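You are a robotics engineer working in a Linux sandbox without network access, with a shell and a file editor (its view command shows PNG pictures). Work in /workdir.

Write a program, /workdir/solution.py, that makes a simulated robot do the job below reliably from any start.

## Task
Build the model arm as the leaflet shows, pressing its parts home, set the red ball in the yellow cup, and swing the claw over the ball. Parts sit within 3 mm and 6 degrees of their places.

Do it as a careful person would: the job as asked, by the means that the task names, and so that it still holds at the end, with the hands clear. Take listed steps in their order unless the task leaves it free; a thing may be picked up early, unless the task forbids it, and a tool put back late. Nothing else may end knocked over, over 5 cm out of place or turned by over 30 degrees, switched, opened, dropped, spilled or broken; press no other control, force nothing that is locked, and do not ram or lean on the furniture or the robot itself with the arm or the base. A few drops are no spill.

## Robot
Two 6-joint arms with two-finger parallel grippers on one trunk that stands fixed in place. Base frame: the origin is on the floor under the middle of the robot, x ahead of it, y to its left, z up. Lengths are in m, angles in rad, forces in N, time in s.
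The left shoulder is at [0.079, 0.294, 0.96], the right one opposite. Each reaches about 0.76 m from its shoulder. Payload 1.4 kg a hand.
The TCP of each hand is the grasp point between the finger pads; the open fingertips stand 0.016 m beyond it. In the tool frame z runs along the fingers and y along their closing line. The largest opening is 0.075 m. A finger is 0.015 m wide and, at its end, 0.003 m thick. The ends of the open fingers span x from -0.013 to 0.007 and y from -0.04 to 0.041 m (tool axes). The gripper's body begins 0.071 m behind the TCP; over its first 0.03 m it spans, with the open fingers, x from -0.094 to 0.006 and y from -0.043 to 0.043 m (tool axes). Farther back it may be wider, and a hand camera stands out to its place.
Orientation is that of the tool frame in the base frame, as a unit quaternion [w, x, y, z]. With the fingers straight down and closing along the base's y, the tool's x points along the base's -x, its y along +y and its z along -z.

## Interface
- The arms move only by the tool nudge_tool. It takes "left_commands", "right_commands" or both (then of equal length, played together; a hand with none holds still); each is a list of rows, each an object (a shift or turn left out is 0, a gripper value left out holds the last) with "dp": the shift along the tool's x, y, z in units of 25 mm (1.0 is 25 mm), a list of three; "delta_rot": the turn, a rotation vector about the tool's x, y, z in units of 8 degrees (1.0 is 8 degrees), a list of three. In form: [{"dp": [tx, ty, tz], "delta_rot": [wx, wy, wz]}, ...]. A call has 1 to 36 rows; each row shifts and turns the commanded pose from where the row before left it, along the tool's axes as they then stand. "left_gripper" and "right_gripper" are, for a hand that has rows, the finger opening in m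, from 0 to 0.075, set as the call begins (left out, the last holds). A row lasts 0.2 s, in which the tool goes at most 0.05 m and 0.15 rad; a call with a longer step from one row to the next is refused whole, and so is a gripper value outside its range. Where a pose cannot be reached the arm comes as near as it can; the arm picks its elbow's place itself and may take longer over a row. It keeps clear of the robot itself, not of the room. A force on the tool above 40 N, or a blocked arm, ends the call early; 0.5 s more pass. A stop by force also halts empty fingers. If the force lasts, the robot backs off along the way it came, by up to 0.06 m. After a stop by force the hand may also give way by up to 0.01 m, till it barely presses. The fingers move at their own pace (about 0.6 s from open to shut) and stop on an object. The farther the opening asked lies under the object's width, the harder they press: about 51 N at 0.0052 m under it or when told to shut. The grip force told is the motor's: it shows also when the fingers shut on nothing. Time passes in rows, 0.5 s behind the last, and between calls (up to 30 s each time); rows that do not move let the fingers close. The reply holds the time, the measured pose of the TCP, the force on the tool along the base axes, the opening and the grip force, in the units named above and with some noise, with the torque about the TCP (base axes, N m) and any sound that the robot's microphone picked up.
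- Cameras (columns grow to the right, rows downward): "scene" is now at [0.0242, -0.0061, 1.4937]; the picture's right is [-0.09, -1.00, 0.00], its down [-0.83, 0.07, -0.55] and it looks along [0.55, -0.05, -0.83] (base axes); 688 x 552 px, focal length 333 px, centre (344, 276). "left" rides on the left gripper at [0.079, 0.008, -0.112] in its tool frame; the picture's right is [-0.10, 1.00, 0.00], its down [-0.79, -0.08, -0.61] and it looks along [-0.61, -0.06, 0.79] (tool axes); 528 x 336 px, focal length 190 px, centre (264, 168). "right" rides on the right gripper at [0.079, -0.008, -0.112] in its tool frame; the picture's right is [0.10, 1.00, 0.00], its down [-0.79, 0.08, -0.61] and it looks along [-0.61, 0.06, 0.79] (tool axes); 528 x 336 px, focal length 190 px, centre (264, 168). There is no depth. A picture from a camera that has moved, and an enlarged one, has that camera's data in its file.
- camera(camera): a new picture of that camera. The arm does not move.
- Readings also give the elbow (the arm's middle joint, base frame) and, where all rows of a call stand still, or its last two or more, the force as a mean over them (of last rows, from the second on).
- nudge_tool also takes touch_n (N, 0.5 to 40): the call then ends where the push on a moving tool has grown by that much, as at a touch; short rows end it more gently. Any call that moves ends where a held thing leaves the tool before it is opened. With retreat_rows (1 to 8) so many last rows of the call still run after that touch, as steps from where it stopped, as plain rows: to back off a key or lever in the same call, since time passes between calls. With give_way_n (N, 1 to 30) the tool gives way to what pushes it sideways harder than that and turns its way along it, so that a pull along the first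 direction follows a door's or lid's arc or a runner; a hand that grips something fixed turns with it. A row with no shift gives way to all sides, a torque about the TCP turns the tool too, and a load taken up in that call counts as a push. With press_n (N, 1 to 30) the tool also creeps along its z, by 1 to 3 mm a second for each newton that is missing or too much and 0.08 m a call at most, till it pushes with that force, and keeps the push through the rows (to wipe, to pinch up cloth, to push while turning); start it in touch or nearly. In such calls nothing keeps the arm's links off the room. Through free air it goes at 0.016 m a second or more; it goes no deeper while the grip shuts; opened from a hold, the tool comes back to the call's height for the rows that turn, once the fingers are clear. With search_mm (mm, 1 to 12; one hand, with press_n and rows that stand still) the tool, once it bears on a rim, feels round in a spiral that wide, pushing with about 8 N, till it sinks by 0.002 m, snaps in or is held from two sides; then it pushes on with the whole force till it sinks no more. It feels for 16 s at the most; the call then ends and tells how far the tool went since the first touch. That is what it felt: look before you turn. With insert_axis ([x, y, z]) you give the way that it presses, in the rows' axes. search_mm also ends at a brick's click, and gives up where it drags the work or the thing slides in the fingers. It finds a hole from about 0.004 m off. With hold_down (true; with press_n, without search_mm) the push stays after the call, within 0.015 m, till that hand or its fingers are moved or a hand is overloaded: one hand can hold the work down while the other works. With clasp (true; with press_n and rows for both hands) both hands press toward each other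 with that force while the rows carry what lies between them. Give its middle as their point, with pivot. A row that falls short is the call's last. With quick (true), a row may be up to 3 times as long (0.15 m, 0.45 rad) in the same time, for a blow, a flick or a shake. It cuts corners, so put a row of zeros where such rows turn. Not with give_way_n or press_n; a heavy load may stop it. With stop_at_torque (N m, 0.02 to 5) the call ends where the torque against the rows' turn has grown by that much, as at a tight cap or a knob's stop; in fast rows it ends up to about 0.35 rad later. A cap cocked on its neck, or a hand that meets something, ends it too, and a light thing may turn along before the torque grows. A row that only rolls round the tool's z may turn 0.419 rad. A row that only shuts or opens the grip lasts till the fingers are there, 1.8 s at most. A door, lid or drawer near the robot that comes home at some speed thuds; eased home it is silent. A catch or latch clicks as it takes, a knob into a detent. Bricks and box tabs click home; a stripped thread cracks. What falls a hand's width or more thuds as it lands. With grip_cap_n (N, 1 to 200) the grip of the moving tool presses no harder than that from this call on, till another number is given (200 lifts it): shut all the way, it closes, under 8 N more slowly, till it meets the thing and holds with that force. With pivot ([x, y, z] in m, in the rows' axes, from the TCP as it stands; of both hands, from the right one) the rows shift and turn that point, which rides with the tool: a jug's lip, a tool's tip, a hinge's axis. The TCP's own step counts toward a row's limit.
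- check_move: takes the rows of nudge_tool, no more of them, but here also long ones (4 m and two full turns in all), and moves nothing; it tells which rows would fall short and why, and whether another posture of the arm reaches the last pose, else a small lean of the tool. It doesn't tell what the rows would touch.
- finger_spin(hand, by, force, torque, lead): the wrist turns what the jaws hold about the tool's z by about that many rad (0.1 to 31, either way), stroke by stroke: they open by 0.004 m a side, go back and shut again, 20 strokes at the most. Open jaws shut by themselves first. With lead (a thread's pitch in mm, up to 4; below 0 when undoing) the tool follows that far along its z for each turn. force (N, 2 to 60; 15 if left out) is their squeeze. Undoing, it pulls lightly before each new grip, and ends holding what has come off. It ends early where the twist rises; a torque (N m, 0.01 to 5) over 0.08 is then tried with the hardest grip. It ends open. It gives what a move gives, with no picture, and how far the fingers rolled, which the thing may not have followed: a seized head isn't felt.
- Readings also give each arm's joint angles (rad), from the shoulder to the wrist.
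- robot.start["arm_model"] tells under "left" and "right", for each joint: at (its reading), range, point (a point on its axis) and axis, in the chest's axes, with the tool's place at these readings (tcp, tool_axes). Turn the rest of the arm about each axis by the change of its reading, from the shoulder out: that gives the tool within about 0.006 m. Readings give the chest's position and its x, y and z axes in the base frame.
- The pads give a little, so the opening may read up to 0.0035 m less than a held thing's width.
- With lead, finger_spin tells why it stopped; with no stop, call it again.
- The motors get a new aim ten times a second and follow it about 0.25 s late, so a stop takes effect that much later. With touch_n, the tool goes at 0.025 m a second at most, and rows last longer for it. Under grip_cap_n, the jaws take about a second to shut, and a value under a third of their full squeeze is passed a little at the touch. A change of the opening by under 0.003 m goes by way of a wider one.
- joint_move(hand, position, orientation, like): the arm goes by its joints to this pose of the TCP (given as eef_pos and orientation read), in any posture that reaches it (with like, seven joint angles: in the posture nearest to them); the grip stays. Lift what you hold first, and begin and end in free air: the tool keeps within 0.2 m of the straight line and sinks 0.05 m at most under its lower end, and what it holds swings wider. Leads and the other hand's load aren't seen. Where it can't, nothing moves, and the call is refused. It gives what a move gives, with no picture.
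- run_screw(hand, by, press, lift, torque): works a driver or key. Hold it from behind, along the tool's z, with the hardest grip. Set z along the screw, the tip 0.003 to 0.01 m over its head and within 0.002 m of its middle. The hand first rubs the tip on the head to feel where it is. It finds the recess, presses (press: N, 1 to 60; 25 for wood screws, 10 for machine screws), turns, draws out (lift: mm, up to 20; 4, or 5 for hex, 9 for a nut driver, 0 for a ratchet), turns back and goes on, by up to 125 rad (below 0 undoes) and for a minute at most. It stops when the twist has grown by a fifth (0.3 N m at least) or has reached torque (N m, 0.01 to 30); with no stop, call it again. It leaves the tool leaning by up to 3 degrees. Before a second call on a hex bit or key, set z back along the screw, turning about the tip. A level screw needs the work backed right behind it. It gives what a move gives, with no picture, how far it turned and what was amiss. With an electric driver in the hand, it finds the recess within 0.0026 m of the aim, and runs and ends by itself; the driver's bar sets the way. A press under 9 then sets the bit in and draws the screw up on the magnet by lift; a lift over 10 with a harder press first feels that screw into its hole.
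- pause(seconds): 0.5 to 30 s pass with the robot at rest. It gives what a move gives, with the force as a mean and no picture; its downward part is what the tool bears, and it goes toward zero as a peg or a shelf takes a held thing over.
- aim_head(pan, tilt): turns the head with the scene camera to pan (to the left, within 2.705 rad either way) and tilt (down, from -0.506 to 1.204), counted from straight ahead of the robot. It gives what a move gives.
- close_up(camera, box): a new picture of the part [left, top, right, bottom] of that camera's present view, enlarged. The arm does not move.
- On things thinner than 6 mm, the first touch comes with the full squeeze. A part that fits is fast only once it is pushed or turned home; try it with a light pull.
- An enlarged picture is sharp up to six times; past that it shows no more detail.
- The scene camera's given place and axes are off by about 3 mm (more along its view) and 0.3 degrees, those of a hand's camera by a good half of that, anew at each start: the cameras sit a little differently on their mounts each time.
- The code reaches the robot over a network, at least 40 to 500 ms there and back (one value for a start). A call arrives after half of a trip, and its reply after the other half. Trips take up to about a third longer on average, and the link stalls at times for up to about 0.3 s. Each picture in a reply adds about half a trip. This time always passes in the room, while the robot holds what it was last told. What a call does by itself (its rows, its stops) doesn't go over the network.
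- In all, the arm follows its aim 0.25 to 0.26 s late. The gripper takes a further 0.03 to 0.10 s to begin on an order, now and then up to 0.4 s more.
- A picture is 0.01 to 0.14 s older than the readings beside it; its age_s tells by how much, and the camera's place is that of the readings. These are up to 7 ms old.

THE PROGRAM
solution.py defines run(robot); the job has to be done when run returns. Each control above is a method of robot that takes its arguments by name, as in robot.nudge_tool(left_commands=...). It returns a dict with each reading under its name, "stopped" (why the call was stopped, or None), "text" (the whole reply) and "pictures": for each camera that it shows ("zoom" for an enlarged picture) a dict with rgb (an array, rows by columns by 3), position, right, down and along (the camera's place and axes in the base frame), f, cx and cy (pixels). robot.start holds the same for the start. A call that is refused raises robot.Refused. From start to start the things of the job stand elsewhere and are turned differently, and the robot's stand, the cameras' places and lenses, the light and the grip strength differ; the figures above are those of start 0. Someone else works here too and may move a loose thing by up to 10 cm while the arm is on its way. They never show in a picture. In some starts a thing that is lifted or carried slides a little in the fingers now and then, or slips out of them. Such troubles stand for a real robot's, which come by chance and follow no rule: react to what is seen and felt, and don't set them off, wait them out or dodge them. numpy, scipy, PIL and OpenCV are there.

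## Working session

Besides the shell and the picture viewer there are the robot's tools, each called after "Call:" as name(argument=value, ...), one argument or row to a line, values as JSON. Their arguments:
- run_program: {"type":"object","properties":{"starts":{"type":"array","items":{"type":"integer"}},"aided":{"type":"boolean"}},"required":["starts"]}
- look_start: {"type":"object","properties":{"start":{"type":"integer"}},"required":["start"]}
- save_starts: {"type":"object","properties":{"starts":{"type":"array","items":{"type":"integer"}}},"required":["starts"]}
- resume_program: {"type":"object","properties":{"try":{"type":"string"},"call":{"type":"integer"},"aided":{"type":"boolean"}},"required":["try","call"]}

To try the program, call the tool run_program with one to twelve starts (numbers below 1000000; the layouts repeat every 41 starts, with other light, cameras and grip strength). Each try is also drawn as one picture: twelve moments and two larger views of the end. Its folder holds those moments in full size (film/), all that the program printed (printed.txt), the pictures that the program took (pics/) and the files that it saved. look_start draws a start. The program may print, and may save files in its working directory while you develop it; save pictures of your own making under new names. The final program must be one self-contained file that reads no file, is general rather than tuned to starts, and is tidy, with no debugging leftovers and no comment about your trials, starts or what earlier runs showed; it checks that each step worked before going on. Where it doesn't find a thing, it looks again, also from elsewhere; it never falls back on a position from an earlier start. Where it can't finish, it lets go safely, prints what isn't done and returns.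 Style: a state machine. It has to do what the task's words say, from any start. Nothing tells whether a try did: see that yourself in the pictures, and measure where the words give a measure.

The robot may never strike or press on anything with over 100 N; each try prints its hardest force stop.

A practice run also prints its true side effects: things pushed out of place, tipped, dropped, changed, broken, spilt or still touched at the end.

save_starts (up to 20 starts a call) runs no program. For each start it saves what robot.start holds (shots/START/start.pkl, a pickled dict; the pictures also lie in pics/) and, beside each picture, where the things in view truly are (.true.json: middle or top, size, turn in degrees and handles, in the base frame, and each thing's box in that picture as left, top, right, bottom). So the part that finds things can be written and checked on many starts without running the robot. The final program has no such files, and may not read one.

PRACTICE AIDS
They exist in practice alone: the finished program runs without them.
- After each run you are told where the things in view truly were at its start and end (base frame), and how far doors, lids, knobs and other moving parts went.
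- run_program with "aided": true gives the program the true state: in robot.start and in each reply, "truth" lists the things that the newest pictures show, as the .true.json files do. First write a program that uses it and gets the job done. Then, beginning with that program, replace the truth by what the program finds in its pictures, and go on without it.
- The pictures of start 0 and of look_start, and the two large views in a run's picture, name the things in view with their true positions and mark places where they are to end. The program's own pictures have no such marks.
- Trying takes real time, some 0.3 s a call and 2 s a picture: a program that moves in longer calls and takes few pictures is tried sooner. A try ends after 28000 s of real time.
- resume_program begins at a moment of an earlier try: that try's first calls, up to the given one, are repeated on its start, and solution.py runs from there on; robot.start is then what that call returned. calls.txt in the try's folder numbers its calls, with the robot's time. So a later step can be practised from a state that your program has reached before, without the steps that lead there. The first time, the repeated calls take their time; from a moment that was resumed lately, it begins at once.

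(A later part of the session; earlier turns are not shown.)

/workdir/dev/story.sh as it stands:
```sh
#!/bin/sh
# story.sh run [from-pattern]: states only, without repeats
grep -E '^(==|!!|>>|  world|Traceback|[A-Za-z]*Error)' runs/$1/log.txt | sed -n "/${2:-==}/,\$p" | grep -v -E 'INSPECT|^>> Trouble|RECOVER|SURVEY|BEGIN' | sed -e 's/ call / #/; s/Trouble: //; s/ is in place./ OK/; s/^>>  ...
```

Call:
run_program(
  starts=[49,57,42,53,50,51,62,63,64,65],
)

```text
start 49: the program ran to its end; ended at 694 s after 357 calls; force stops 0; side effects: none; picture: runs/032_start49/film.png
truly, at the start (base frame, m): arm base middle [0.465, -0.215, 0.753], turned -89.0 degrees; counterweight middle [0.367, 0.062, 0.745], turned 67.0 degrees; claw jaw middle [0.39, -0.027, 0.751], turned 94.0 degrees; counterweight middle [0.371, 0.244, 0.745], turned 132.0 degrees; claw jaw middle [0.657, -0.203, 0.751], turned 153.0 degrees; red ball middle [0.626, -0.36, 0.766], turned -113.0 degrees; arm controller middle [0.525, 0.33, 0.761], turned -90.0 degrees; blue-hub motor middle [0.556, 0.242, 0.761], turned -90.0 degrees; ball cup middle [0.546, 0.168, 0.755], turned 47.0 degrees; orange-hub motor middle [0.49, 0.242, 0.766], turned -90.0 degrees; slanted strut middle [0.491, 0.091, 0.787], turned -5.0 degrees; boom middle [0.426, 0.252, 0.767], turned -90.0 degrees; green-hub motor middle [0.472, 0.037, 0.761], turned -172.0 degrees; turntable middle [0.464, -0.17, 0.766], turned to 0.0 degrees (shut 0.0, open 100.0); arm parts board middle [0.49, 0.18, 0.774], turned -90.0 degrees
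truly, at the end (base frame, m): arm base middle [0.464, -0.215, 0.753], turned -89.0 degrees; counterweight middle [0.367, 0.062, 0.745], turned 67.0 degrees; claw jaw middle [0.39, -0.027, 0.751], turned 94.0 degrees; counterweight middle [0.371, 0.244, 0.745], turned 132.0 degrees; claw jaw middle [0.468, 0.158, 0.756], turned -147.0 degrees; red ball middle [0.626, -0.36, 0.766], turned -113.0 degrees; arm controller middle [0.462, -0.096, 0.772], turned -89.0 degrees; blue-hub motor middle [0.415, -0.244, 0.772], turned -88.0 degrees; ball cup middle [0.467, -0.33, 0.766], turned 55.0 degrees; orange-hub motor middle [0.463, -0.17, 0.789], turned -34.0 degrees; slanted strut middle [0.471, -0.175, 0.843], turned -34.0 degrees; boom middle [0.426, 0.252, 0.767], turned -90.0 degrees; green-hub motor middle [0.472, 0.037, 0.761], turned -172.0 degrees; turntable middle [0.463, -0.17, 0.766], turned to 0.0 degrees (shut 0.0, open 100.0); spare mouse second button middle [0.746, -0.26, 0.764], slid to -0.0 (shut 0.0, open 0.001); spare mouse middle [0.757, -0.232, 0.758], turned -174.0 degrees
truly, parts that move: turntable turns from 0 (shut) to 100 (open) degrees: 0 at the start, 0 to 0.1 on the way, 0 at the end; main keyboard first system key slides from 0 (shut) to 4 (open) mm: -0 at the start, -0 to -0 on the way, -0 at the end; main keyboard first control key slides from 0 (shut) to 4 (open) mm: -0 at the start, -0 to -0 on the way, -0 at the end; main keyboard letter z key slides from 0 (shut) to 4 (open) mm: -0 at the start, -0 to -0 on the way, -0 at the end; main keyboard first alt key slides from 0 (shut) to 4 (open) mm: -0 at the start, -0 to -0 on the way, -0 at the end; main keyboard escape key slides from 0 (shut) to 4 (open) mm: -0 at the start, -0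 to -0 on the way, -0 at the end; main keyboard grave key slides from 0 (shut) to 4 (open) mm: -0 at the start, -0 to -0 on the way, -0 at the end; spare mouse second button slides from 0 (shut) to 1 (open) mm: -0 at the start, -0 to -0 on the way, -0 at the end
The cup is in place.
Trouble: practice: laid on its side.
Trouble: the left hand stays 27 mm short of the blue.
The blue motor is in place.
The controller is in place.
The orange motor is in place.
Trouble: practice: laid on its side.
The strut is in place.
capped at 1400
calls 357, time 693, cpu 137

start 57: the program ran to its end; ended at 651 s after 334 calls; force stops 0; side effects: none; picture: runs/032_start57/film.png
truly, at the start (base frame, m): arm base middle [0.463, -0.297, 0.753], turned -86.0 degrees; counterweight middle [0.49, -0.011, 0.75], turned -90.0 degrees; claw jaw middle [0.571, -0.078, 0.756], turned 180.0 degrees; counterweight middle [0.5, 0.175, 0.75], turned -165.0 degrees; claw jaw middle [0.56, 0.142, 0.757], turned 68.0 degrees; red ball middle [0.525, -0.512, 0.766], turned -90.0 degrees; arm controller middle [0.525, 0.23, 0.761], turned -90.0 degrees; blue-hub motor middle [0.498, 0.066, 0.761], turned -68.0 degrees; ball cup middle [0.624, 0.246, 0.75], turned 83.0 degrees; orange-hub motor middle [0.369, -0.006, 0.761], turned 90.0 degrees; slanted strut middle [0.558, 0.047, 0.787], turned -90.0 degrees; boom middle [0.426, 0.152, 0.767], turned -90.0 degrees; green-hub motor middle [0.422, -0.013, 0.761], turned -90.0 degrees; turntable middle [0.46, -0.252, 0.766], turned to 0.0 degrees (shut 0.0, open 100.0); arm parts board middle [0.49, 0.08, 0.774], turned -90.0 degrees
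truly, at the end (base frame, m): arm base middle [0.461, -0.297, 0.753], turned -87.0 degrees; counterweight middle [0.49, -0.011, 0.75], turned -90.0 degrees; claw jaw middle [0.571, -0.078, 0.756], turned 180.0 degrees; counterweight middle [0.5, 0.175, 0.75], turned -165.0 degrees; claw jaw middle [0.56, 0.142, 0.757], turned 68.0 degrees; red ball middle [0.525, -0.512, 0.766], turned -90.0 degrees; arm controller middle [0.454, -0.178, 0.772], turned -86.0 degrees; blue-hub motor middle [0.413, -0.328, 0.772], turned -86.0 degrees; ball cup middle [0.468, -0.412, 0.766], turned -101.0 degrees; orange-hub motor middle [0.459, -0.252, 0.789], turned -31.0 degrees; slanted strut middle [0.466, -0.257, 0.843], turned -32.0 degrees; boom middle [0.515, -0.287, 0.897], turned -32.0 degrees; green-hub motor middle [0.422, -0.013, 0.761], turned -90.0 degrees; turntable middle [0.459, -0.252, 0.766], turned to 0.0 degrees (shut 0.0, open 100.0); arm leaflet middle [0.695, -0.032, 0.873], turned -90.0 degrees; spare mouse second button middle [0.746, -0.36, 0.764], slid to -0.0 (shut 0.0, open 0.001)
truly, parts that move: turntable turns from 0 (shut) to 100 (open) degrees: 0 at the start, 0 to 0.4 on the way, 0 at the end; main keyboard first control key slides from 0 (shut) to 4 (open) mm: -0 at the start, -0 to -0 on the way, -0 at the end; main keyboard first system key slides from 0 (shut) to 4 (open) mm: -0 at the start, -0 to -0 on the way, -0 at the end; main keyboard first shift key slides from 0 (shut) to 4 (open) mm: -0 at the start, -0 to -0 on the way, -0 at the end; main keyboard escape key slides from 0 (shut) to 4 (open) mm: -0 at the start, -0 to -0 on the way, -0 at the end; main keyboard grave key slides from 0 (shut) to 4 (open) mm: -0 at the start, -0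 to -0 on the way, -0 at the end; spare mouse second button slides from 0 (shut) to 1 (open) mm: -0 at the start, -0 to -0 on the way, -0 at the end
The cup is in place.
Trouble: the blue does not show as it was seen.
The blue motor is in place.
Trouble: practice: laid on its side.
The controller is in place.
The orange motor is in place.
The strut is in place.
Trouble: practice: laid on its side.
The boom is in place.
capped at 1400
calls 334, time 651, cpu 148

start 42: the program ran to its end; ended at 641 s after 333 calls; force stops 0; side effects: none; picture: runs/032_start42/film.png
truly, at the start (base frame, m): arm base middle [0.522, -0.425, 0.753], turned -2.0 degrees; counterweight middle [0.516, -0.082, 0.75], turned -72.0 degrees; claw jaw middle [0.42, -0.072, 0.756], turned -175.0 degrees; counterweight middle [0.529, -0.214, 0.745], turned -162.0 degrees; claw jaw middle [0.514, -0.292, 0.751], turned 6.0 degrees; red ball middle [0.463, -0.566, 0.766], turned -107.0 degrees; arm controller middle [0.525, 0.18, 0.761], turned -90.0 degrees; blue-hub motor middle [0.562, 0.018, 0.761], turned -69.0 degrees; ball cup middle [0.495, 0.005, 0.755], turned -90.0 degrees; orange-hub motor middle [0.49, 0.092, 0.766], turned -90.0 degrees; slanted strut middle [0.367, 0.069, 0.782], turned 89.0 degrees; boom middle [0.426, 0.102, 0.767], turned -90.0 degrees; green-hub motor middle [0.43, -0.234, 0.756], turned 168.0 degrees; turntable middle [0.477, -0.424, 0.766], turned to 0.0 degrees (shut 0.0, open 100.0); arm parts board middle [0.49, 0.03, 0.774], turned -90.0 degrees; main keyboard grave key middle [0.459, -0.646, 0.757], slid to -0.0 (shut 0.0, open 0.004)
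truly, at the end (base frame, m): arm base middle [0.522, -0.425, 0.753], turned -2.0 degrees; counterweight middle [0.516, -0.082, 0.75], turned -72.0 degrees; claw jaw middle [0.42, -0.072, 0.756], turned -175.0 degrees; counterweight middle [0.529, -0.214, 0.745], turned -162.0 degrees; claw jaw middle [0.514, -0.292, 0.751], turned 6.0 degrees; red ball middle [0.463, -0.566, 0.766], turned -107.0 degrees; arm controller middle [0.403, -0.421, 0.772], turned -2.0 degrees; blue-hub motor middle [0.548, -0.476, 0.772], turned -2.0 degrees; ball cup middle [0.637, -0.43, 0.766], turned -150.0 degrees; orange-hub motor middle [0.477, -0.424, 0.789], turned 53.0 degrees; slanted strut middle [0.482, -0.417, 0.843], turned 52.0 degrees; boom middle [0.426, 0.102, 0.767], turned -90.0 degrees; green-hub motor middle [0.43, -0.234, 0.756], turned 168.0 degrees; turntable middle [0.477, -0.424, 0.766], turned to -0.0 degrees (shut 0.0, open 100.0); programming lead square plug middle [0.716, -0.476, 0.745], turned 93.0 degrees; spare mouse second button middle [0.746, -0.41, 0.764], slid to -0.0 (shut 0.0, open 0.001)
truly, parts that move: turntable turns from 0 (shut) to 100 (open) degrees: 0 at the start, 0 to 0.1 on the way, -0 at the end; main keyboard grave key slides from 0 (shut) to 4 (open) mm: -0 at the start, -0 to -0 on the way, -0 at the end; main keyboard first control key slides from 0 (shut) to 4 (open) mm: -0 at the start, -0 to -0 on the way, -0 at the end; main keyboard first system key slides from 0 (shut) to 4 (open) mm: -0 at the start, -0 to -0 on the way, -0 at the end; main keyboard first shift key slides from 0 (shut) to 4 (open) mm: -0 at the start, -0 to -0 on the way, -0 at the end; spare mouse second button slides from 0 (shut) to 1 (open) mm: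 -0 at the start, -0 to -0 on the way, -0 at the end; spare mouse wheel turns from 0 (shut) to 360 (open) degrees: -0 at the start, -0 to -0 on the way, -0 at the end; main keyboard escape key slides from 0 (shut) to 4 (open) mm: -0 at the start, -0 to -0 on the way, -0 at the end
The cup is in place.
Trouble: the blue does not show as it was seen.
The blue motor is in place.
The controller is in place.
Trouble: practice: laid on its side.
The orange motor is in place.
Trouble: practice: laid on its side.
The strut is in place.
capped at 1400
calls 333, time 641, cpu 112

start 53: the program ran to its end; ended at 705 s after 376 calls; force stops 0; side effects: none; picture: runs/032_start53/film.png
truly, at the start (base frame, m): arm base middle [0.544, -0.209, 0.753], turned -88.0 degrees; counterweight middle [0.421, -0.021, 0.745], turned 165.0 degrees; claw jaw middle [0.695, -0.199, 0.751], turned 112.0 degrees; counterweight middle [0.419, -0.19, 0.745], turned 64.0 degrees; claw jaw middle [0.522, 0.042, 0.756], turned -147.0 degrees; red ball middle [0.551, -0.414, 0.766], turned -99.0 degrees; arm controller middle [0.575, 0.33, 0.761], turned -90.0 degrees; blue-hub motor middle [0.6, 0.272, 0.761], turned 6.0 degrees; ball cup middle [0.552, 0.159, 0.755], turned -40.0 degrees; orange-hub motor middle [0.54, 0.242, 0.766], turned -90.0 degrees; slanted strut middle [0.608, 0.147, 0.787], turned -90.0 degrees; boom middle [0.476, 0.252, 0.767], turned -90.0 degrees; green-hub motor middle [0.472, 0.087, 0.761], turned -90.0 degrees; turntable middle [0.543, -0.164, 0.766], turned to 0.0 degrees (shut 0.0, open 100.0); main keyboard first control key middle [0.437, -0.519, 0.757], slid to -0.0 (shut 0.0, open 0.004); main keyboard grave key middle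 [0.509, -0.496, 0.757], slid to -0.0 (shut 0.0, open 0.004)
truly, at the end (base frame, m): arm base middle [0.544, -0.209, 0.753], turned -88.0 degrees; counterweight middle [0.421, -0.021, 0.745], turned 165.0 degrees; claw jaw middle [0.543, 0.098, 0.756], turned 53.0 degrees; counterweight middle [0.419, -0.19, 0.745], turned 64.0 degrees; claw jaw middle [0.522, 0.04, 0.756], turned -147.0 degrees; red ball middle [0.551, -0.414, 0.766], turned -99.0 degrees; arm controller middle [0.54, -0.09, 0.772], turned -88.0 degrees; blue-hub motor middle [0.495, -0.238, 0.772], turned -88.0 degrees; ball cup middle [0.547, -0.324, 0.766], turned 71.0 degrees; orange-hub motor middle [0.542, -0.164, 0.789], turned -34.0 degrees; slanted strut middle [0.549, -0.169, 0.843], turned -35.0 degrees; boom middle [0.597, -0.201, 0.897], turned -34.0 degrees; green-hub motor middle [0.472, 0.087, 0.761], turned -90.0 degrees; turntable middle [0.542, -0.164, 0.766], turned to 1.1 degrees (shut 0.0, open 100.0); arm leaflet middle [0.745, 0.068, 0.873], turned -90.0 degrees; spare mouse second button middle [0.796, -0.26, 0.764], slid to -0.0 (shut 0.0, open 0.001)
truly, parts that move: turntable turns from 0 (shut) to 100 (open) degrees: 0 at the start, 0 to 1.1 on the way, 1.1 at the end; main keyboard first control key slides from 0 (shut) to 4 (open) mm: -0 at the start, -0 to -0 on the way, -0 at the end; main keyboard grave key slides from 0 (shut) to 4 (open) mm: -0 at the start, -0 to -0 on the way, -0 at the end; main keyboard first system key slides from 0 (shut) to 4 (open) mm: -0 at the start, -0 to -0 on the way, -0 at the end; main keyboard first alt key slides from 0 (shut) to 4 (open) mm: -0 at the start, -0 to -0 on the way, -0 at the end; main keyboard escape key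 slides from 0 (shut) to 4 (open) mm: -0 at the start, -0 to -0 on the way, -0 at the end; spare mouse second button slides from 0 (shut) to 1 (open) mm: -0 at the start, -0 to -0 on the way, -0 at the end
The cup is in place.
Trouble: practice: laid on its side.
The blue motor is in place.
The controller is in place.
The orange motor is in place.
The strut is in place.
Trouble: practice: laid on its side.
The boom is in place.
capped at 1400
calls 376, time 705, cpu 148

start 50: the program ran to its end; ended at 490 s after 234 calls; force stops 0; side effects: none; picture: runs/032_start50/film.png
truly, at the start (base frame, m): arm base middle [0.493, -0.16, 0.753], turned -89.0 degrees; counterweight middle [0.369, 0.082, 0.745], turned -106.0 degrees; claw jaw middle [0.654, -0.189, 0.751], turned 162.0 degrees; counterweight middle [0.37, 0.207, 0.745], turned -169.0 degrees; claw jaw middle [0.485, 0.078, 0.756], turned 26.0 degrees; red ball middle [0.459, -0.361, 0.766], turned -108.0 degrees; arm controller middle [0.539, 0.374, 0.761], turned 66.0 degrees; blue-hub motor middle [0.556, 0.292, 0.761], turned -90.0 degrees; ball cup middle [0.501, 0.183, 0.755], turned 10.0 degrees; orange-hub motor middle [0.49, 0.292, 0.766], turned -90.0 degrees; slanted strut middle [0.561, 0.124, 0.787], turned -112.0 degrees; boom middle [0.426, 0.302, 0.767], turned -90.0 degrees; green-hub motor middle [0.422, 0.137, 0.761], turned -90.0 degrees; turntable middle [0.493, -0.115, 0.766], turned to 0.0 degrees (shut 0.0, open 100.0); arm parts board middle [0.49, 0.23, 0.774], turned -90.0 degrees; main keyboard grave key middle [0.459, -0.446, 0.757], slid to -0.0 (shut 0.0, open 0.004)
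truly, at the end (base frame, m): arm base middle [0.493, -0.16, 0.753], turned -89.0 degrees; counterweight middle [0.369, 0.082, 0.745], turned -106.0 degrees; claw jaw middle [0.654, -0.189, 0.751], turned 162.0 degrees; counterweight middle [0.37, 0.207, 0.745], turned -169.0 degrees; claw jaw middle [0.485, 0.078, 0.756], turned 26.0 degrees; red ball middle [0.459, -0.361, 0.766], turned -108.0 degrees; arm controller middle [0.492, -0.041, 0.772], turned -90.0 degrees; blue-hub motor middle [0.444, -0.188, 0.772], turned -89.0 degrees; ball cup middle [0.495, -0.275, 0.766], turned -16.0 degrees; orange-hub motor middle [0.493, -0.115, 0.789], turned -34.0 degrees; slanted strut middle [0.561, 0.124, 0.787], turned -112.0 degrees; boom middle [0.426, 0.301, 0.767], turned -90.0 degrees; green-hub motor middle [0.422, 0.137, 0.761], turned -90.0 degrees; turntable middle [0.493, -0.115, 0.766], turned to 0.2 degrees (shut 0.0, open 100.0); main keyboard first alt key middle [0.4, -0.515, 0.757], slid to -0.0 (shut 0.0, open 0.004); main keyboard first system key middle [0.393, -0.492, 0.757], slid to -0.0 (shut 0.0, open 0.004)
truly, parts that move: turntable turns from 0 (shut) to 100 (open) degrees: 0 at the start, 0 to 0.2 on the way, 0.2 at the end; main keyboard grave key slides from 0 (shut) to 4 (open) mm: -0 at the start, -0 to -0 on the way, -0 at the end; main keyboard first alt key slides from 0 (shut) to 4 (open) mm: -0 at the start, -0 to -0 on the way, -0 at the end; main keyboard space key slides from 0 (shut) to 4 (open) mm: -0 at the start, -0 to -0 on the way, -0 at the end; main keyboard first system key slides from 0 (shut) to 4 (open) mm: -0 at the start, -0 to -0 on the way, -0 at the end; main keyboard escape key slides from 0 (shut) to 4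 (open) mm: -0 at the start, -0 to -0 on the way, -0 at the end; spare mouse second button slides from 0 (shut) to 1 (open) mm: -0 at the start, -0 to -0 on the way, -0 at the end
The cup is in place.
Trouble: the blue does not show as it was seen.
The blue motor is in place.
Trouble: practice: laid on its side.
The controller is in place.
Trouble: practice: laid on its side.
The orange motor is in place.
capped at 1400
calls 234, time 489, cpu 99

start 51: the program ran to its end; ended at 1189 s after 647 calls; force stops 0; side effects: none; picture: runs/032_start51/film.png
truly, at the start (base frame, m): arm base middle [0.534, -0.361, 0.753], turned -86.0 degrees; counterweight middle [0.425, -0.049, 0.745], turned -158.0 degrees; claw jaw middle [0.499, -0.178, 0.754], turned 90.0 degrees; counterweight middle [0.699, -0.403, 0.745], turned 23.0 degrees; claw jaw middle [0.605, -0.02, 0.756], turned -110.0 degrees; red ball middle [0.567, -0.567, 0.766], turned -89.0 degrees; arm controller middle [0.549, 0.177, 0.761], turned -176.0 degrees; blue-hub motor middle [0.606, 0.092, 0.761], turned -90.0 degrees; ball cup middle [0.537, 0.002, 0.755], turned -118.0 degrees; orange-hub motor middle [0.548, 0.083, 0.766], turned -107.0 degrees; slanted strut middle [0.663, 0.174, 0.782], turned 71.0 degrees; boom middle [0.476, 0.102, 0.767], turned -90.0 degrees; green-hub motor middle [0.472, -0.063, 0.761], turned -90.0 degrees; turntable middle [0.531, -0.316, 0.766], turned to 0.0 degrees (shut 0.0, open 100.0); arm parts board middle [0.54, 0.03, 0.774], turned -90.0 degrees; main keyboard first control key middle [0.437, -0.669, 0.757], slid to -0.0 (shut 0.0, open 0.004)
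truly, at the end (base frame, m): arm base middle [0.534, -0.361, 0.753], turned -86.0 degrees; counterweight middle [0.521, -0.293, 0.897], turned 174.0 degrees; claw jaw middle [0.499, -0.178, 0.754], turned 90.0 degrees; counterweight middle [0.521, -0.293, 0.908], turned 1.0 degrees; claw jaw middle [0.605, -0.02, 0.756], turned -110.0 degrees; red ball middle [0.567, -0.567, 0.766], turned -89.0 degrees; arm controller middle [0.526, -0.242, 0.772], turned -86.0 degrees; blue-hub motor middle [0.486, -0.392, 0.772], turned -86.0 degrees; ball cup middle [0.542, -0.475, 0.766], turned -166.0 degrees; orange-hub motor middle [0.531, -0.316, 0.789], turned -66.0 degrees; slanted strut middle [0.535, -0.324, 0.843], turned -66.0 degrees; boom middle [0.557, -0.376, 0.897], turned -67.0 degrees; green-hub motor middle [0.549, -0.357, 0.907], turned -67.0 degrees; turntable middle [0.531, -0.316, 0.766], turned to 35.5 degrees (shut 0.0, open 100.0); spare mouse second button middle [0.796, -0.41, 0.764], slid to -0.0 (shut 0.0, open 0.001); programming lead square plug middle [0.766, -0.476, 0.745], turned 93.0 degrees
truly, parts that move: turntable turns from 0 (shut) to 100 (open) degrees: 0 at the start, 0 to 36.1 on the way, 35.5 at the end; main keyboard first control key slides from 0 (shut) to 4 (open) mm: -0 at the start, -0 to -0 on the way, -0 at the end; main keyboard first system key slides from 0 (shut) to 4 (open) mm: -0 at the start, -0 to -0 on the way, -0 at the end; main keyboard first shift key slides from 0 (shut) to 4 (open) mm: -0 at the start, -0 to -0 on the way, -0 at the end; main keyboard escape key slides from 0 (shut) to 4 (open) mm: -0 at the start, -0 to -0 on the way, -0 at the end; main keyboard grave key slides from 0 (shut) to 4 (open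) mm: -0 at the start, -0 to -0 on the way, -0 at the end; spare mouse second button slides from 0 (shut) to 1 (open) mm: -0 at the start, -0 to -0 on the way, -0 at the end; spare mouse wheel turns from 0 (shut) to 360 (open) degrees: -0 at the start, -0 to -0 on the way, -0 at the end
The cup is in place.
Trouble: practice: laid on its side.
The blue motor is in place.
The controller is in place.
Trouble: practice: laid on its side.
The orange motor is in place.
The strut is in place.
The boom is in place.
The lower counterweight is in place.
The upper counterweight is in place.
Trouble: practice: laid on its side.
The green motor is in place.
capped at 1400
calls 647, time 1189, cpu 292

start 62: the program ran to its end; ended at 1427 s after 776 calls; force stops 0; side effects: none; picture: runs/032_start62/film.png
truly, at the start (base frame, m): arm base middle [0.485, -0.3, 0.753], turned -90.0 degrees; counterweight middle [0.49, -0.011, 0.75], turned -90.0 degrees; claw jaw middle [0.522, -0.11, 0.758], turned -63.0 degrees; counterweight middle [0.359, -0.171, 0.745], turned 139.0 degrees; claw jaw middle [0.474, -0.079, 0.756], turned 86.0 degrees; red ball middle [0.441, -0.51, 0.766], turned -102.0 degrees; arm controller middle [0.525, 0.23, 0.761], turned -90.0 degrees; blue-hub motor middle [0.556, 0.142, 0.761], turned -90.0 degrees; ball cup middle [0.495, 0.055, 0.755], turned -90.0 degrees; orange-hub motor middle [0.49, 0.142, 0.766], turned -90.0 degrees; slanted strut middle [0.558, 0.047, 0.787], turned -90.0 degrees; boom middle [0.426, 0.152, 0.767], turned -90.0 degrees; green-hub motor middle [0.432, -0.021, 0.761], turned 5.0 degrees; turntable middle [0.485, -0.255, 0.766], turned to 0.0 degrees (shut 0.0, open 100.0); arm parts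 board middle [0.49, 0.08, 0.774], turned -90.0 degrees
truly, at the end (base frame, m): arm base middle [0.485, -0.3, 0.753], turned -90.0 degrees; counterweight middle [0.486, -0.231, 0.897], turned -159.0 degrees; claw jaw middle [0.457, -0.415, 0.873], turned 89.0 degrees; counterweight middle [0.485, -0.23, 0.908], turned 62.0 degrees; claw jaw middle [0.508, -0.415, 0.873], turned -91.0 degrees; red ball middle [0.485, -0.415, 0.797], turned -114.0 degrees; arm controller middle [0.485, -0.181, 0.772], turned -90.0 degrees; blue-hub motor middle [0.435, -0.328, 0.772], turned -90.0 degrees; ball cup middle [0.485, -0.415, 0.766], turned -121.0 degrees; orange-hub motor middle [0.485, -0.255, 0.789], turned -91.0 degrees; slanted strut middle [0.485, -0.264, 0.843], turned -91.0 degrees; boom middle [0.484, -0.321, 0.897], turned -91.0 degrees; green-hub motor middle [0.484, -0.3, 0.907], turned -91.0 degrees; main keyboard first control key middle [0.387, -0.619, 0.757], slid to -0.0 (shut 0.0, open 0.004); main keyboard first system key middle [0.393, -0.642, 0.757], slid to -0.0 (shut 0.0, open 0.004); main keyboard first alt key middle [0.4, -0.665, 0.757], slid to -0.0 (shut 0.0, open 0.004)
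truly, parts that move: turntable turns from 0 (shut) to 100 (open) degrees: 0 at the start, 0 to 55.7 on the way, 55.7 at the end; main keyboard first control key slides from 0 (shut) to 4 (open) mm: -0 at the start, -0 to -0 on the way, -0 at the end; main keyboard first system key slides from 0 (shut) to 4 (open) mm: -0 at the start, -0 to -0 on the way, -0 at the end; main keyboard first alt key slides from 0 (shut) to 4 (open) mm: -0 at the start, -0 to -0 on the way, -0 at the end; main keyboard escape key slides from 0 (shut) to 4 (open) mm: -0 at the start, -0 to -0 on the way, -0 at the end; main keyboard grave key slides from 0 (shut) to 4 (open) mm: -0 at the start, -0 to -0 on the way, -0 at the end; main keyboard first shift key slides from 0 (shut) to 4 (open) mm: -0 at the start, -0 to -0 on the way, -0 at the end; spare mouse second button slides from 0 (shut) to 1 (open) mm: -0 at the start, -0 to -0 on the way, -0 at the end
The cup is in place.
The blue motor is in place.
The controller is in place.
Trouble: the orange does not show as it was seen.
The orange motor is in place.
The strut is in place.
Trouble: the boom has left the right hand.
The boom is in place.
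The lower counterweight is in place.
The upper counterweight is in place.
The green motor is in place.
The left jaw is in place.
The right jaw is in place.
The ball is in place.
The model is built, and the claw stands 1.0 degrees off the cup.
calls 776, time 1425, cpu 426

start 63: the program ran to its end; ended at 1146 s after 618 calls; force stops 0; side effects: none; picture: runs/032_start63/film.png
truly, at the start (base frame, m): arm base middle [0.485, -0.25, 0.753], turned -90.0 degrees; counterweight middle [0.367, 0.059, 0.745], turned 83.0 degrees; claw jaw middle [0.657, -0.296, 0.751], turned 67.0 degrees; counterweight middle [0.373, -0.178, 0.745], turned -83.0 degrees; claw jaw middle [0.366, 0.164, 0.754], turned 50.0 degrees; red ball middle [0.417, -0.458, 0.766], turned -82.0 degrees; arm controller middle [0.525, 0.28, 0.761], turned -90.0 degrees; blue-hub motor middle [0.556, 0.192, 0.761], turned -90.0 degrees; ball cup middle [0.495, 0.105, 0.755], turned -90.0 degrees; orange-hub motor middle [0.49, 0.192, 0.766], turned -90.0 degrees; slanted strut middle [0.558, 0.097, 0.787], turned -90.0 degrees; boom middle [0.426, 0.202, 0.767], turned -90.0 degrees; green-hub motor middle [0.422, 0.037, 0.761], turned -90.0 degrees; turntable middle [0.485, -0.205, 0.766], turned to 0.0 degrees (shut 0.0, open 100.0); arm parts board middle [0.49, 0.13, 0.774], turned -90.0 degrees; main keyboard grave key middle [0.459, -0.546, 0.757], slid to -0.0 (shut 0.0, open 0.004)
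truly, at the end (base frame, m): arm base middle [0.485, -0.25, 0.753], turned -90.0 degrees; counterweight middle [0.485, -0.18, 0.897], turned 54.0 degrees; claw jaw middle [0.509, -0.365, 0.873], turned -91.0 degrees; counterweight middle [0.485, -0.18, 0.908], turned -115.0 degrees; claw jaw middle [0.458, -0.365, 0.873], turned 89.0 degrees; red ball middle [0.484, -0.365, 0.797], turned -155.0 degrees; arm controller middle [0.485, -0.131, 0.772], turned -90.0 degrees; blue-hub motor middle [0.434, -0.278, 0.772], turned -90.0 degrees; ball cup middle [0.484, -0.365, 0.766], turned -140.0 degrees; orange-hub motor middle [0.485, -0.205, 0.789], turned -90.0 degrees; slanted strut middle [0.485, -0.213, 0.843], turned -90.0 degrees; boom middle [0.484, -0.271, 0.897], turned -91.0 degrees; green-hub motor middle [0.484, -0.25, 0.907], turned -91.0 degrees; main keyboard first control key middle [0.387, -0.569, 0.757], slid to -0.0 (shut 0.0, open 0.004); main keyboard first system key middle [0.393, -0.592, 0.757], slid to -0.0 (shut 0.0, open 0.004); main keyboard first alt key middle [0.4, -0.615, 0.757], slid to -0.0 (shut 0.0, open 0.004)
truly, parts that move: turntable turns from 0 (shut) to 100 (open) degrees: 0 at the start, 0 to 55.4 on the way, 55.4 at the end; main keyboard grave key slides from 0 (shut) to 4 (open) mm: -0 at the start, -0 to -0 on the way, -0 at the end; main keyboard first control key slides from 0 (shut) to 4 (open) mm: -0 at the start, -0 to -0 on the way, -0 at the end; main keyboard first system key slides from 0 (shut) to 4 (open) mm: -0 at the start, -0 to -0 on the way, -0 at the end; main keyboard first alt key slides from 0 (shut) to 4 (open) mm: -0 at the start, -0 to -0 on the way, -0 at the end; main keyboard escape key slides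 from 0 (shut) to 4 (open) mm: -0 at the start, -0 to -0 on the way, -0 at the end; spare mouse second button slides from 0 (shut) to 1 (open) mm: -0 at the start, -0 to -0 on the way, -0 at the end; spare mouse wheel turns from 0 (shut) to 360 (open) degrees: -0 at the start, -0 to -0 on the way, -0 at the end
The cup is in place.
The blue motor is in place.
The controller is in place.
The orange motor is in place.
The strut is in place.
The boom is in place.
The lower counterweight is in place.
The upper counterweight is in place.
The green motor is in place.
The left jaw is in place.
The right jaw is in place.
The ball is in place.
The model is built, and the claw stands 0.2 degrees off the cup.
calls 618, time 1144, cpu 235

start 64: the program ran to its end; ended at 1033 s after 575 calls; force stops 0; side effects: none; picture: runs/032_start64/film.png
truly, at the start (base frame, m): arm base middle [0.487, -0.263, 0.753], turned -84.0 degrees; counterweight middle [0.503, 0.104, 0.75], turned 64.0 degrees; claw jaw middle [0.552, -0.022, 0.779], turned -90.0 degrees; counterweight middle [0.424, -0.037, 0.75], turned -90.0 degrees; claw jaw middle [0.541, 0.021, 0.756], turned -71.0 degrees; red ball middle [0.498, -0.468, 0.766], turned -89.0 degrees; arm controller middle [0.525, 0.28, 0.761], turned -90.0 degrees; blue-hub motor middle [0.556, 0.192, 0.761], turned -90.0 degrees; ball cup middle [0.367, -0.04, 0.75], turned -91.0 degrees; orange-hub motor middle [0.49, 0.192, 0.766], turned -90.0 degrees; slanted strut middle [0.478, -0.015, 0.787], turned -63.0 degrees; boom middle [0.426, 0.202, 0.767], turned -90.0 degrees; green-hub motor middle [0.624, 0.27, 0.76], turned -21.0 degrees; turntable middle [0.483, -0.218, 0.766], turned to 0.0 degrees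 (shut 0.0, open 100.0); arm parts board middle [0.49, 0.13, 0.774], turned -90.0 degrees; arm leaflet middle [0.695, 0.018, 0.873], turned -90.0 degrees
truly, at the end (base frame, m): arm base middle [0.487, -0.263, 0.753], turned -84.0 degrees; counterweight middle [0.48, -0.194, 0.908], turned -19.0 degrees; claw jaw middle [0.523, -0.375, 0.873], turned -85.0 degrees; counterweight middle [0.48, -0.194, 0.897], turned 170.0 degrees; claw jaw middle [0.472, -0.38, 0.873], turned 95.0 degrees; red ball middle [0.499, -0.378, 0.797], turned -99.0 degrees; arm controller middle [0.475, -0.145, 0.772], turned -85.0 degrees; blue-hub motor middle [0.44, -0.296, 0.772], turned -85.0 degrees; ball cup middle [0.499, -0.378, 0.766], turned -99.0 degrees; orange-hub motor middle [0.482, -0.218, 0.789], turned -84.0 degrees; slanted strut middle [0.483, -0.227, 0.843], turned -85.0 degrees; boom middle [0.489, -0.284, 0.897], turned -85.0 degrees; green-hub motor middle [0.487, -0.263, 0.907], turned -85.0 degrees; main keyboard first control key middle [0.387, -0.569, 0.757], slid to -0.0 (shut 0.0, open 0.004); main keyboard first system key middle [0.393, -0.592, 0.757], slid to -0.0 (shut 0.0, open 0.004); main keyboard first alt key middle [0.4, -0.615, 0.757], slid to -0.0 (shut 0.0, open 0.004)
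truly, parts that move: turntable turns from 0 (shut) to 100 (open) degrees: 0 at the start, 0 to 57.6 on the way, 55.9 at the end; main keyboard escape key slides from 0 (shut) to 4 (open) mm: -0 at the start, -0 to -0 on the way, -0 at the end; main keyboard second control key slides from 0 (shut) to 4 (open) mm: -0 at the start, -0 to -0 on the way, -0 at the end; main keyboard first control key slides from 0 (shut) to 4 (open) mm: -0 at the start, -0 to -0 on the way, -0 at the end; main keyboard first system key slides from 0 (shut) to 4 (open) mm: -0 at the start, -0 to -0 on the way, -0 at the end; main keyboard first alt key slides from 0 (shut) to 4 (open) mm: -0 at the start, -0 to -0 on the way, -0 at the end; main keyboard grave key slides from 0 (shut) to 4 (open) mm: -0 at the start, -0 to -0 on the way, -0 at the end; spare mouse second button slides from 0 (shut) to 1 (open) mm: -0 at the start, -0 to -0 on the way, -0 at the end
The cup is in place.
The blue motor is in place.
Trouble: the left camera does not show things where they were seen.
The controller is in place.
The orange motor is in place.
The strut is in place.
The boom is in place.
The lower counterweight is in place.
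The upper counterweight is in place.
The green motor is in place.
The left jaw is in place.
The right jaw is in place.
The ball is in place.
The model is built, and the claw stands 0.4 degrees off the cup.
calls 575, time 1029, cpu 169

start 65: the program ran to its end; ended at 1153 s after 588 calls; force stops 0; side effects: none; picture: runs/032_start65/film.png
truly, at the start (base frame, m): arm base middle [0.535, -0.2, 0.753], turned -90.0 degrees; counterweight middle [0.42, 0.077, 0.745], turned 69.0 degrees; claw jaw middle [0.602, 0.028, 0.779], turned -90.0 degrees; counterweight middle [0.421, 0.214, 0.745], turned 169.0 degrees; claw jaw middle [0.517, -0.012, 0.753], turned 23.0 degrees; red ball middle [0.569, -0.4, 0.766], turned -96.0 degrees; arm controller middle [0.575, 0.33, 0.761], turned -90.0 degrees; blue-hub motor middle [0.606, 0.242, 0.761], turned -90.0 degrees; ball cup middle [0.42, -0.074, 0.75], turned 89.0 degrees; orange-hub motor middle [0.545, 0.168, 0.766], turned 163.0 degrees; slanted strut middle [0.608, 0.147, 0.787], turned -90.0 degrees; boom middle [0.476, 0.252, 0.767], turned -90.0 degrees; green-hub motor middle [0.417, 0.149, 0.756], turned -83.0 degrees; arm parts board middle [0.54, 0.18, 0.774], turned -90.0 degrees; turntable middle [0.535, -0.155, 0.766], turned to 0.0 degrees (shut 0.0, open 100.0); link lead second plug middle [0.71, 0.314, 0.744], turned 163.0 degrees
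truly, at the end (base frame, m): arm base middle [0.535, -0.2, 0.753], turned -90.0 degrees; counterweight middle [0.534, -0.13, 0.897], turned 39.0 degrees; claw jaw middle [0.562, -0.315, 0.873], turned -90.0 degrees; counterweight middle [0.534, -0.131, 0.908], turned 100.0 degrees; claw jaw middle [0.51, -0.315, 0.873], turned 90.0 degrees; red ball middle [0.535, -0.315, 0.797], turned -69.0 degrees; arm controller middle [0.535, -0.081, 0.772], turned -90.0 degrees; blue-hub motor middle [0.485, -0.228, 0.772], turned -90.0 degrees; ball cup middle [0.535, -0.315, 0.766], turned 58.0 degrees; orange-hub motor middle [0.535, -0.155, 0.789], turned -90.0 degrees; slanted strut middle [0.535, -0.164, 0.843], turned -90.0 degrees; boom middle [0.535, -0.221, 0.897], turned -90.0 degrees; green-hub motor middle [0.535, -0.2, 0.907], turned -89.0 degrees; main keyboard first control key middle [0.437, -0.519, 0.757], slid to -0.0 (shut 0.0, open 0.004); main keyboard first system key middle [0.443, -0.542, 0.757], slid to -0.0 (shut 0.0, open 0.004); main keyboard first alt key middle [0.45, -0.565, 0.757], slid to -0.0 (shut 0.0, open 0.004)
truly, parts that move: turntable turns from 0 (shut) to 100 (open) degrees: 0 at the start, 0 to 56.6 on the way, 54.5 at the end; main keyboard first control key slides from 0 (shut) to 4 (open) mm: -0 at the start, -0 to -0 on the way, -0 at the end; main keyboard first system key slides from 0 (shut) to 4 (open) mm: -0 at the start, -0 to -0 on the way, -0 at the end; main keyboard first alt key slides from 0 (shut) to 4 (open) mm: -0 at the start, -0 to -0 on the way, -0 at the end; main keyboard escape key slides from 0 (shut) to 4 (open) mm: -0 at the start, -0 to -0 on the way, -0 at the end; main keyboard grave key slides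 from 0 (shut) to 4 (open) mm: -0 at the start, -0 to -0 on the way, -0 at the end; spare mouse second button slides from 0 (shut) to 1 (open) mm: -0 at the start, -0 to -0 on the way, -0 at the end; main keyboard digit one key slides from 0 (shut) to 4 (open) mm: -0 at the start, -0 to -0 on the way, -0 at the end
The cup is in place.
The blue motor is in place.
The controller is in place.
The orange motor is in place.
The strut is in place.
The boom is in place.
The lower counterweight is in place.
The upper counterweight is in place.
The green motor is in place.
The left jaw is in place.
The right jaw is in place.
The ball is in place.
The model is built, and the claw stands 0.2 degrees off the cup.
calls 588, time 1148, cpu 173
```

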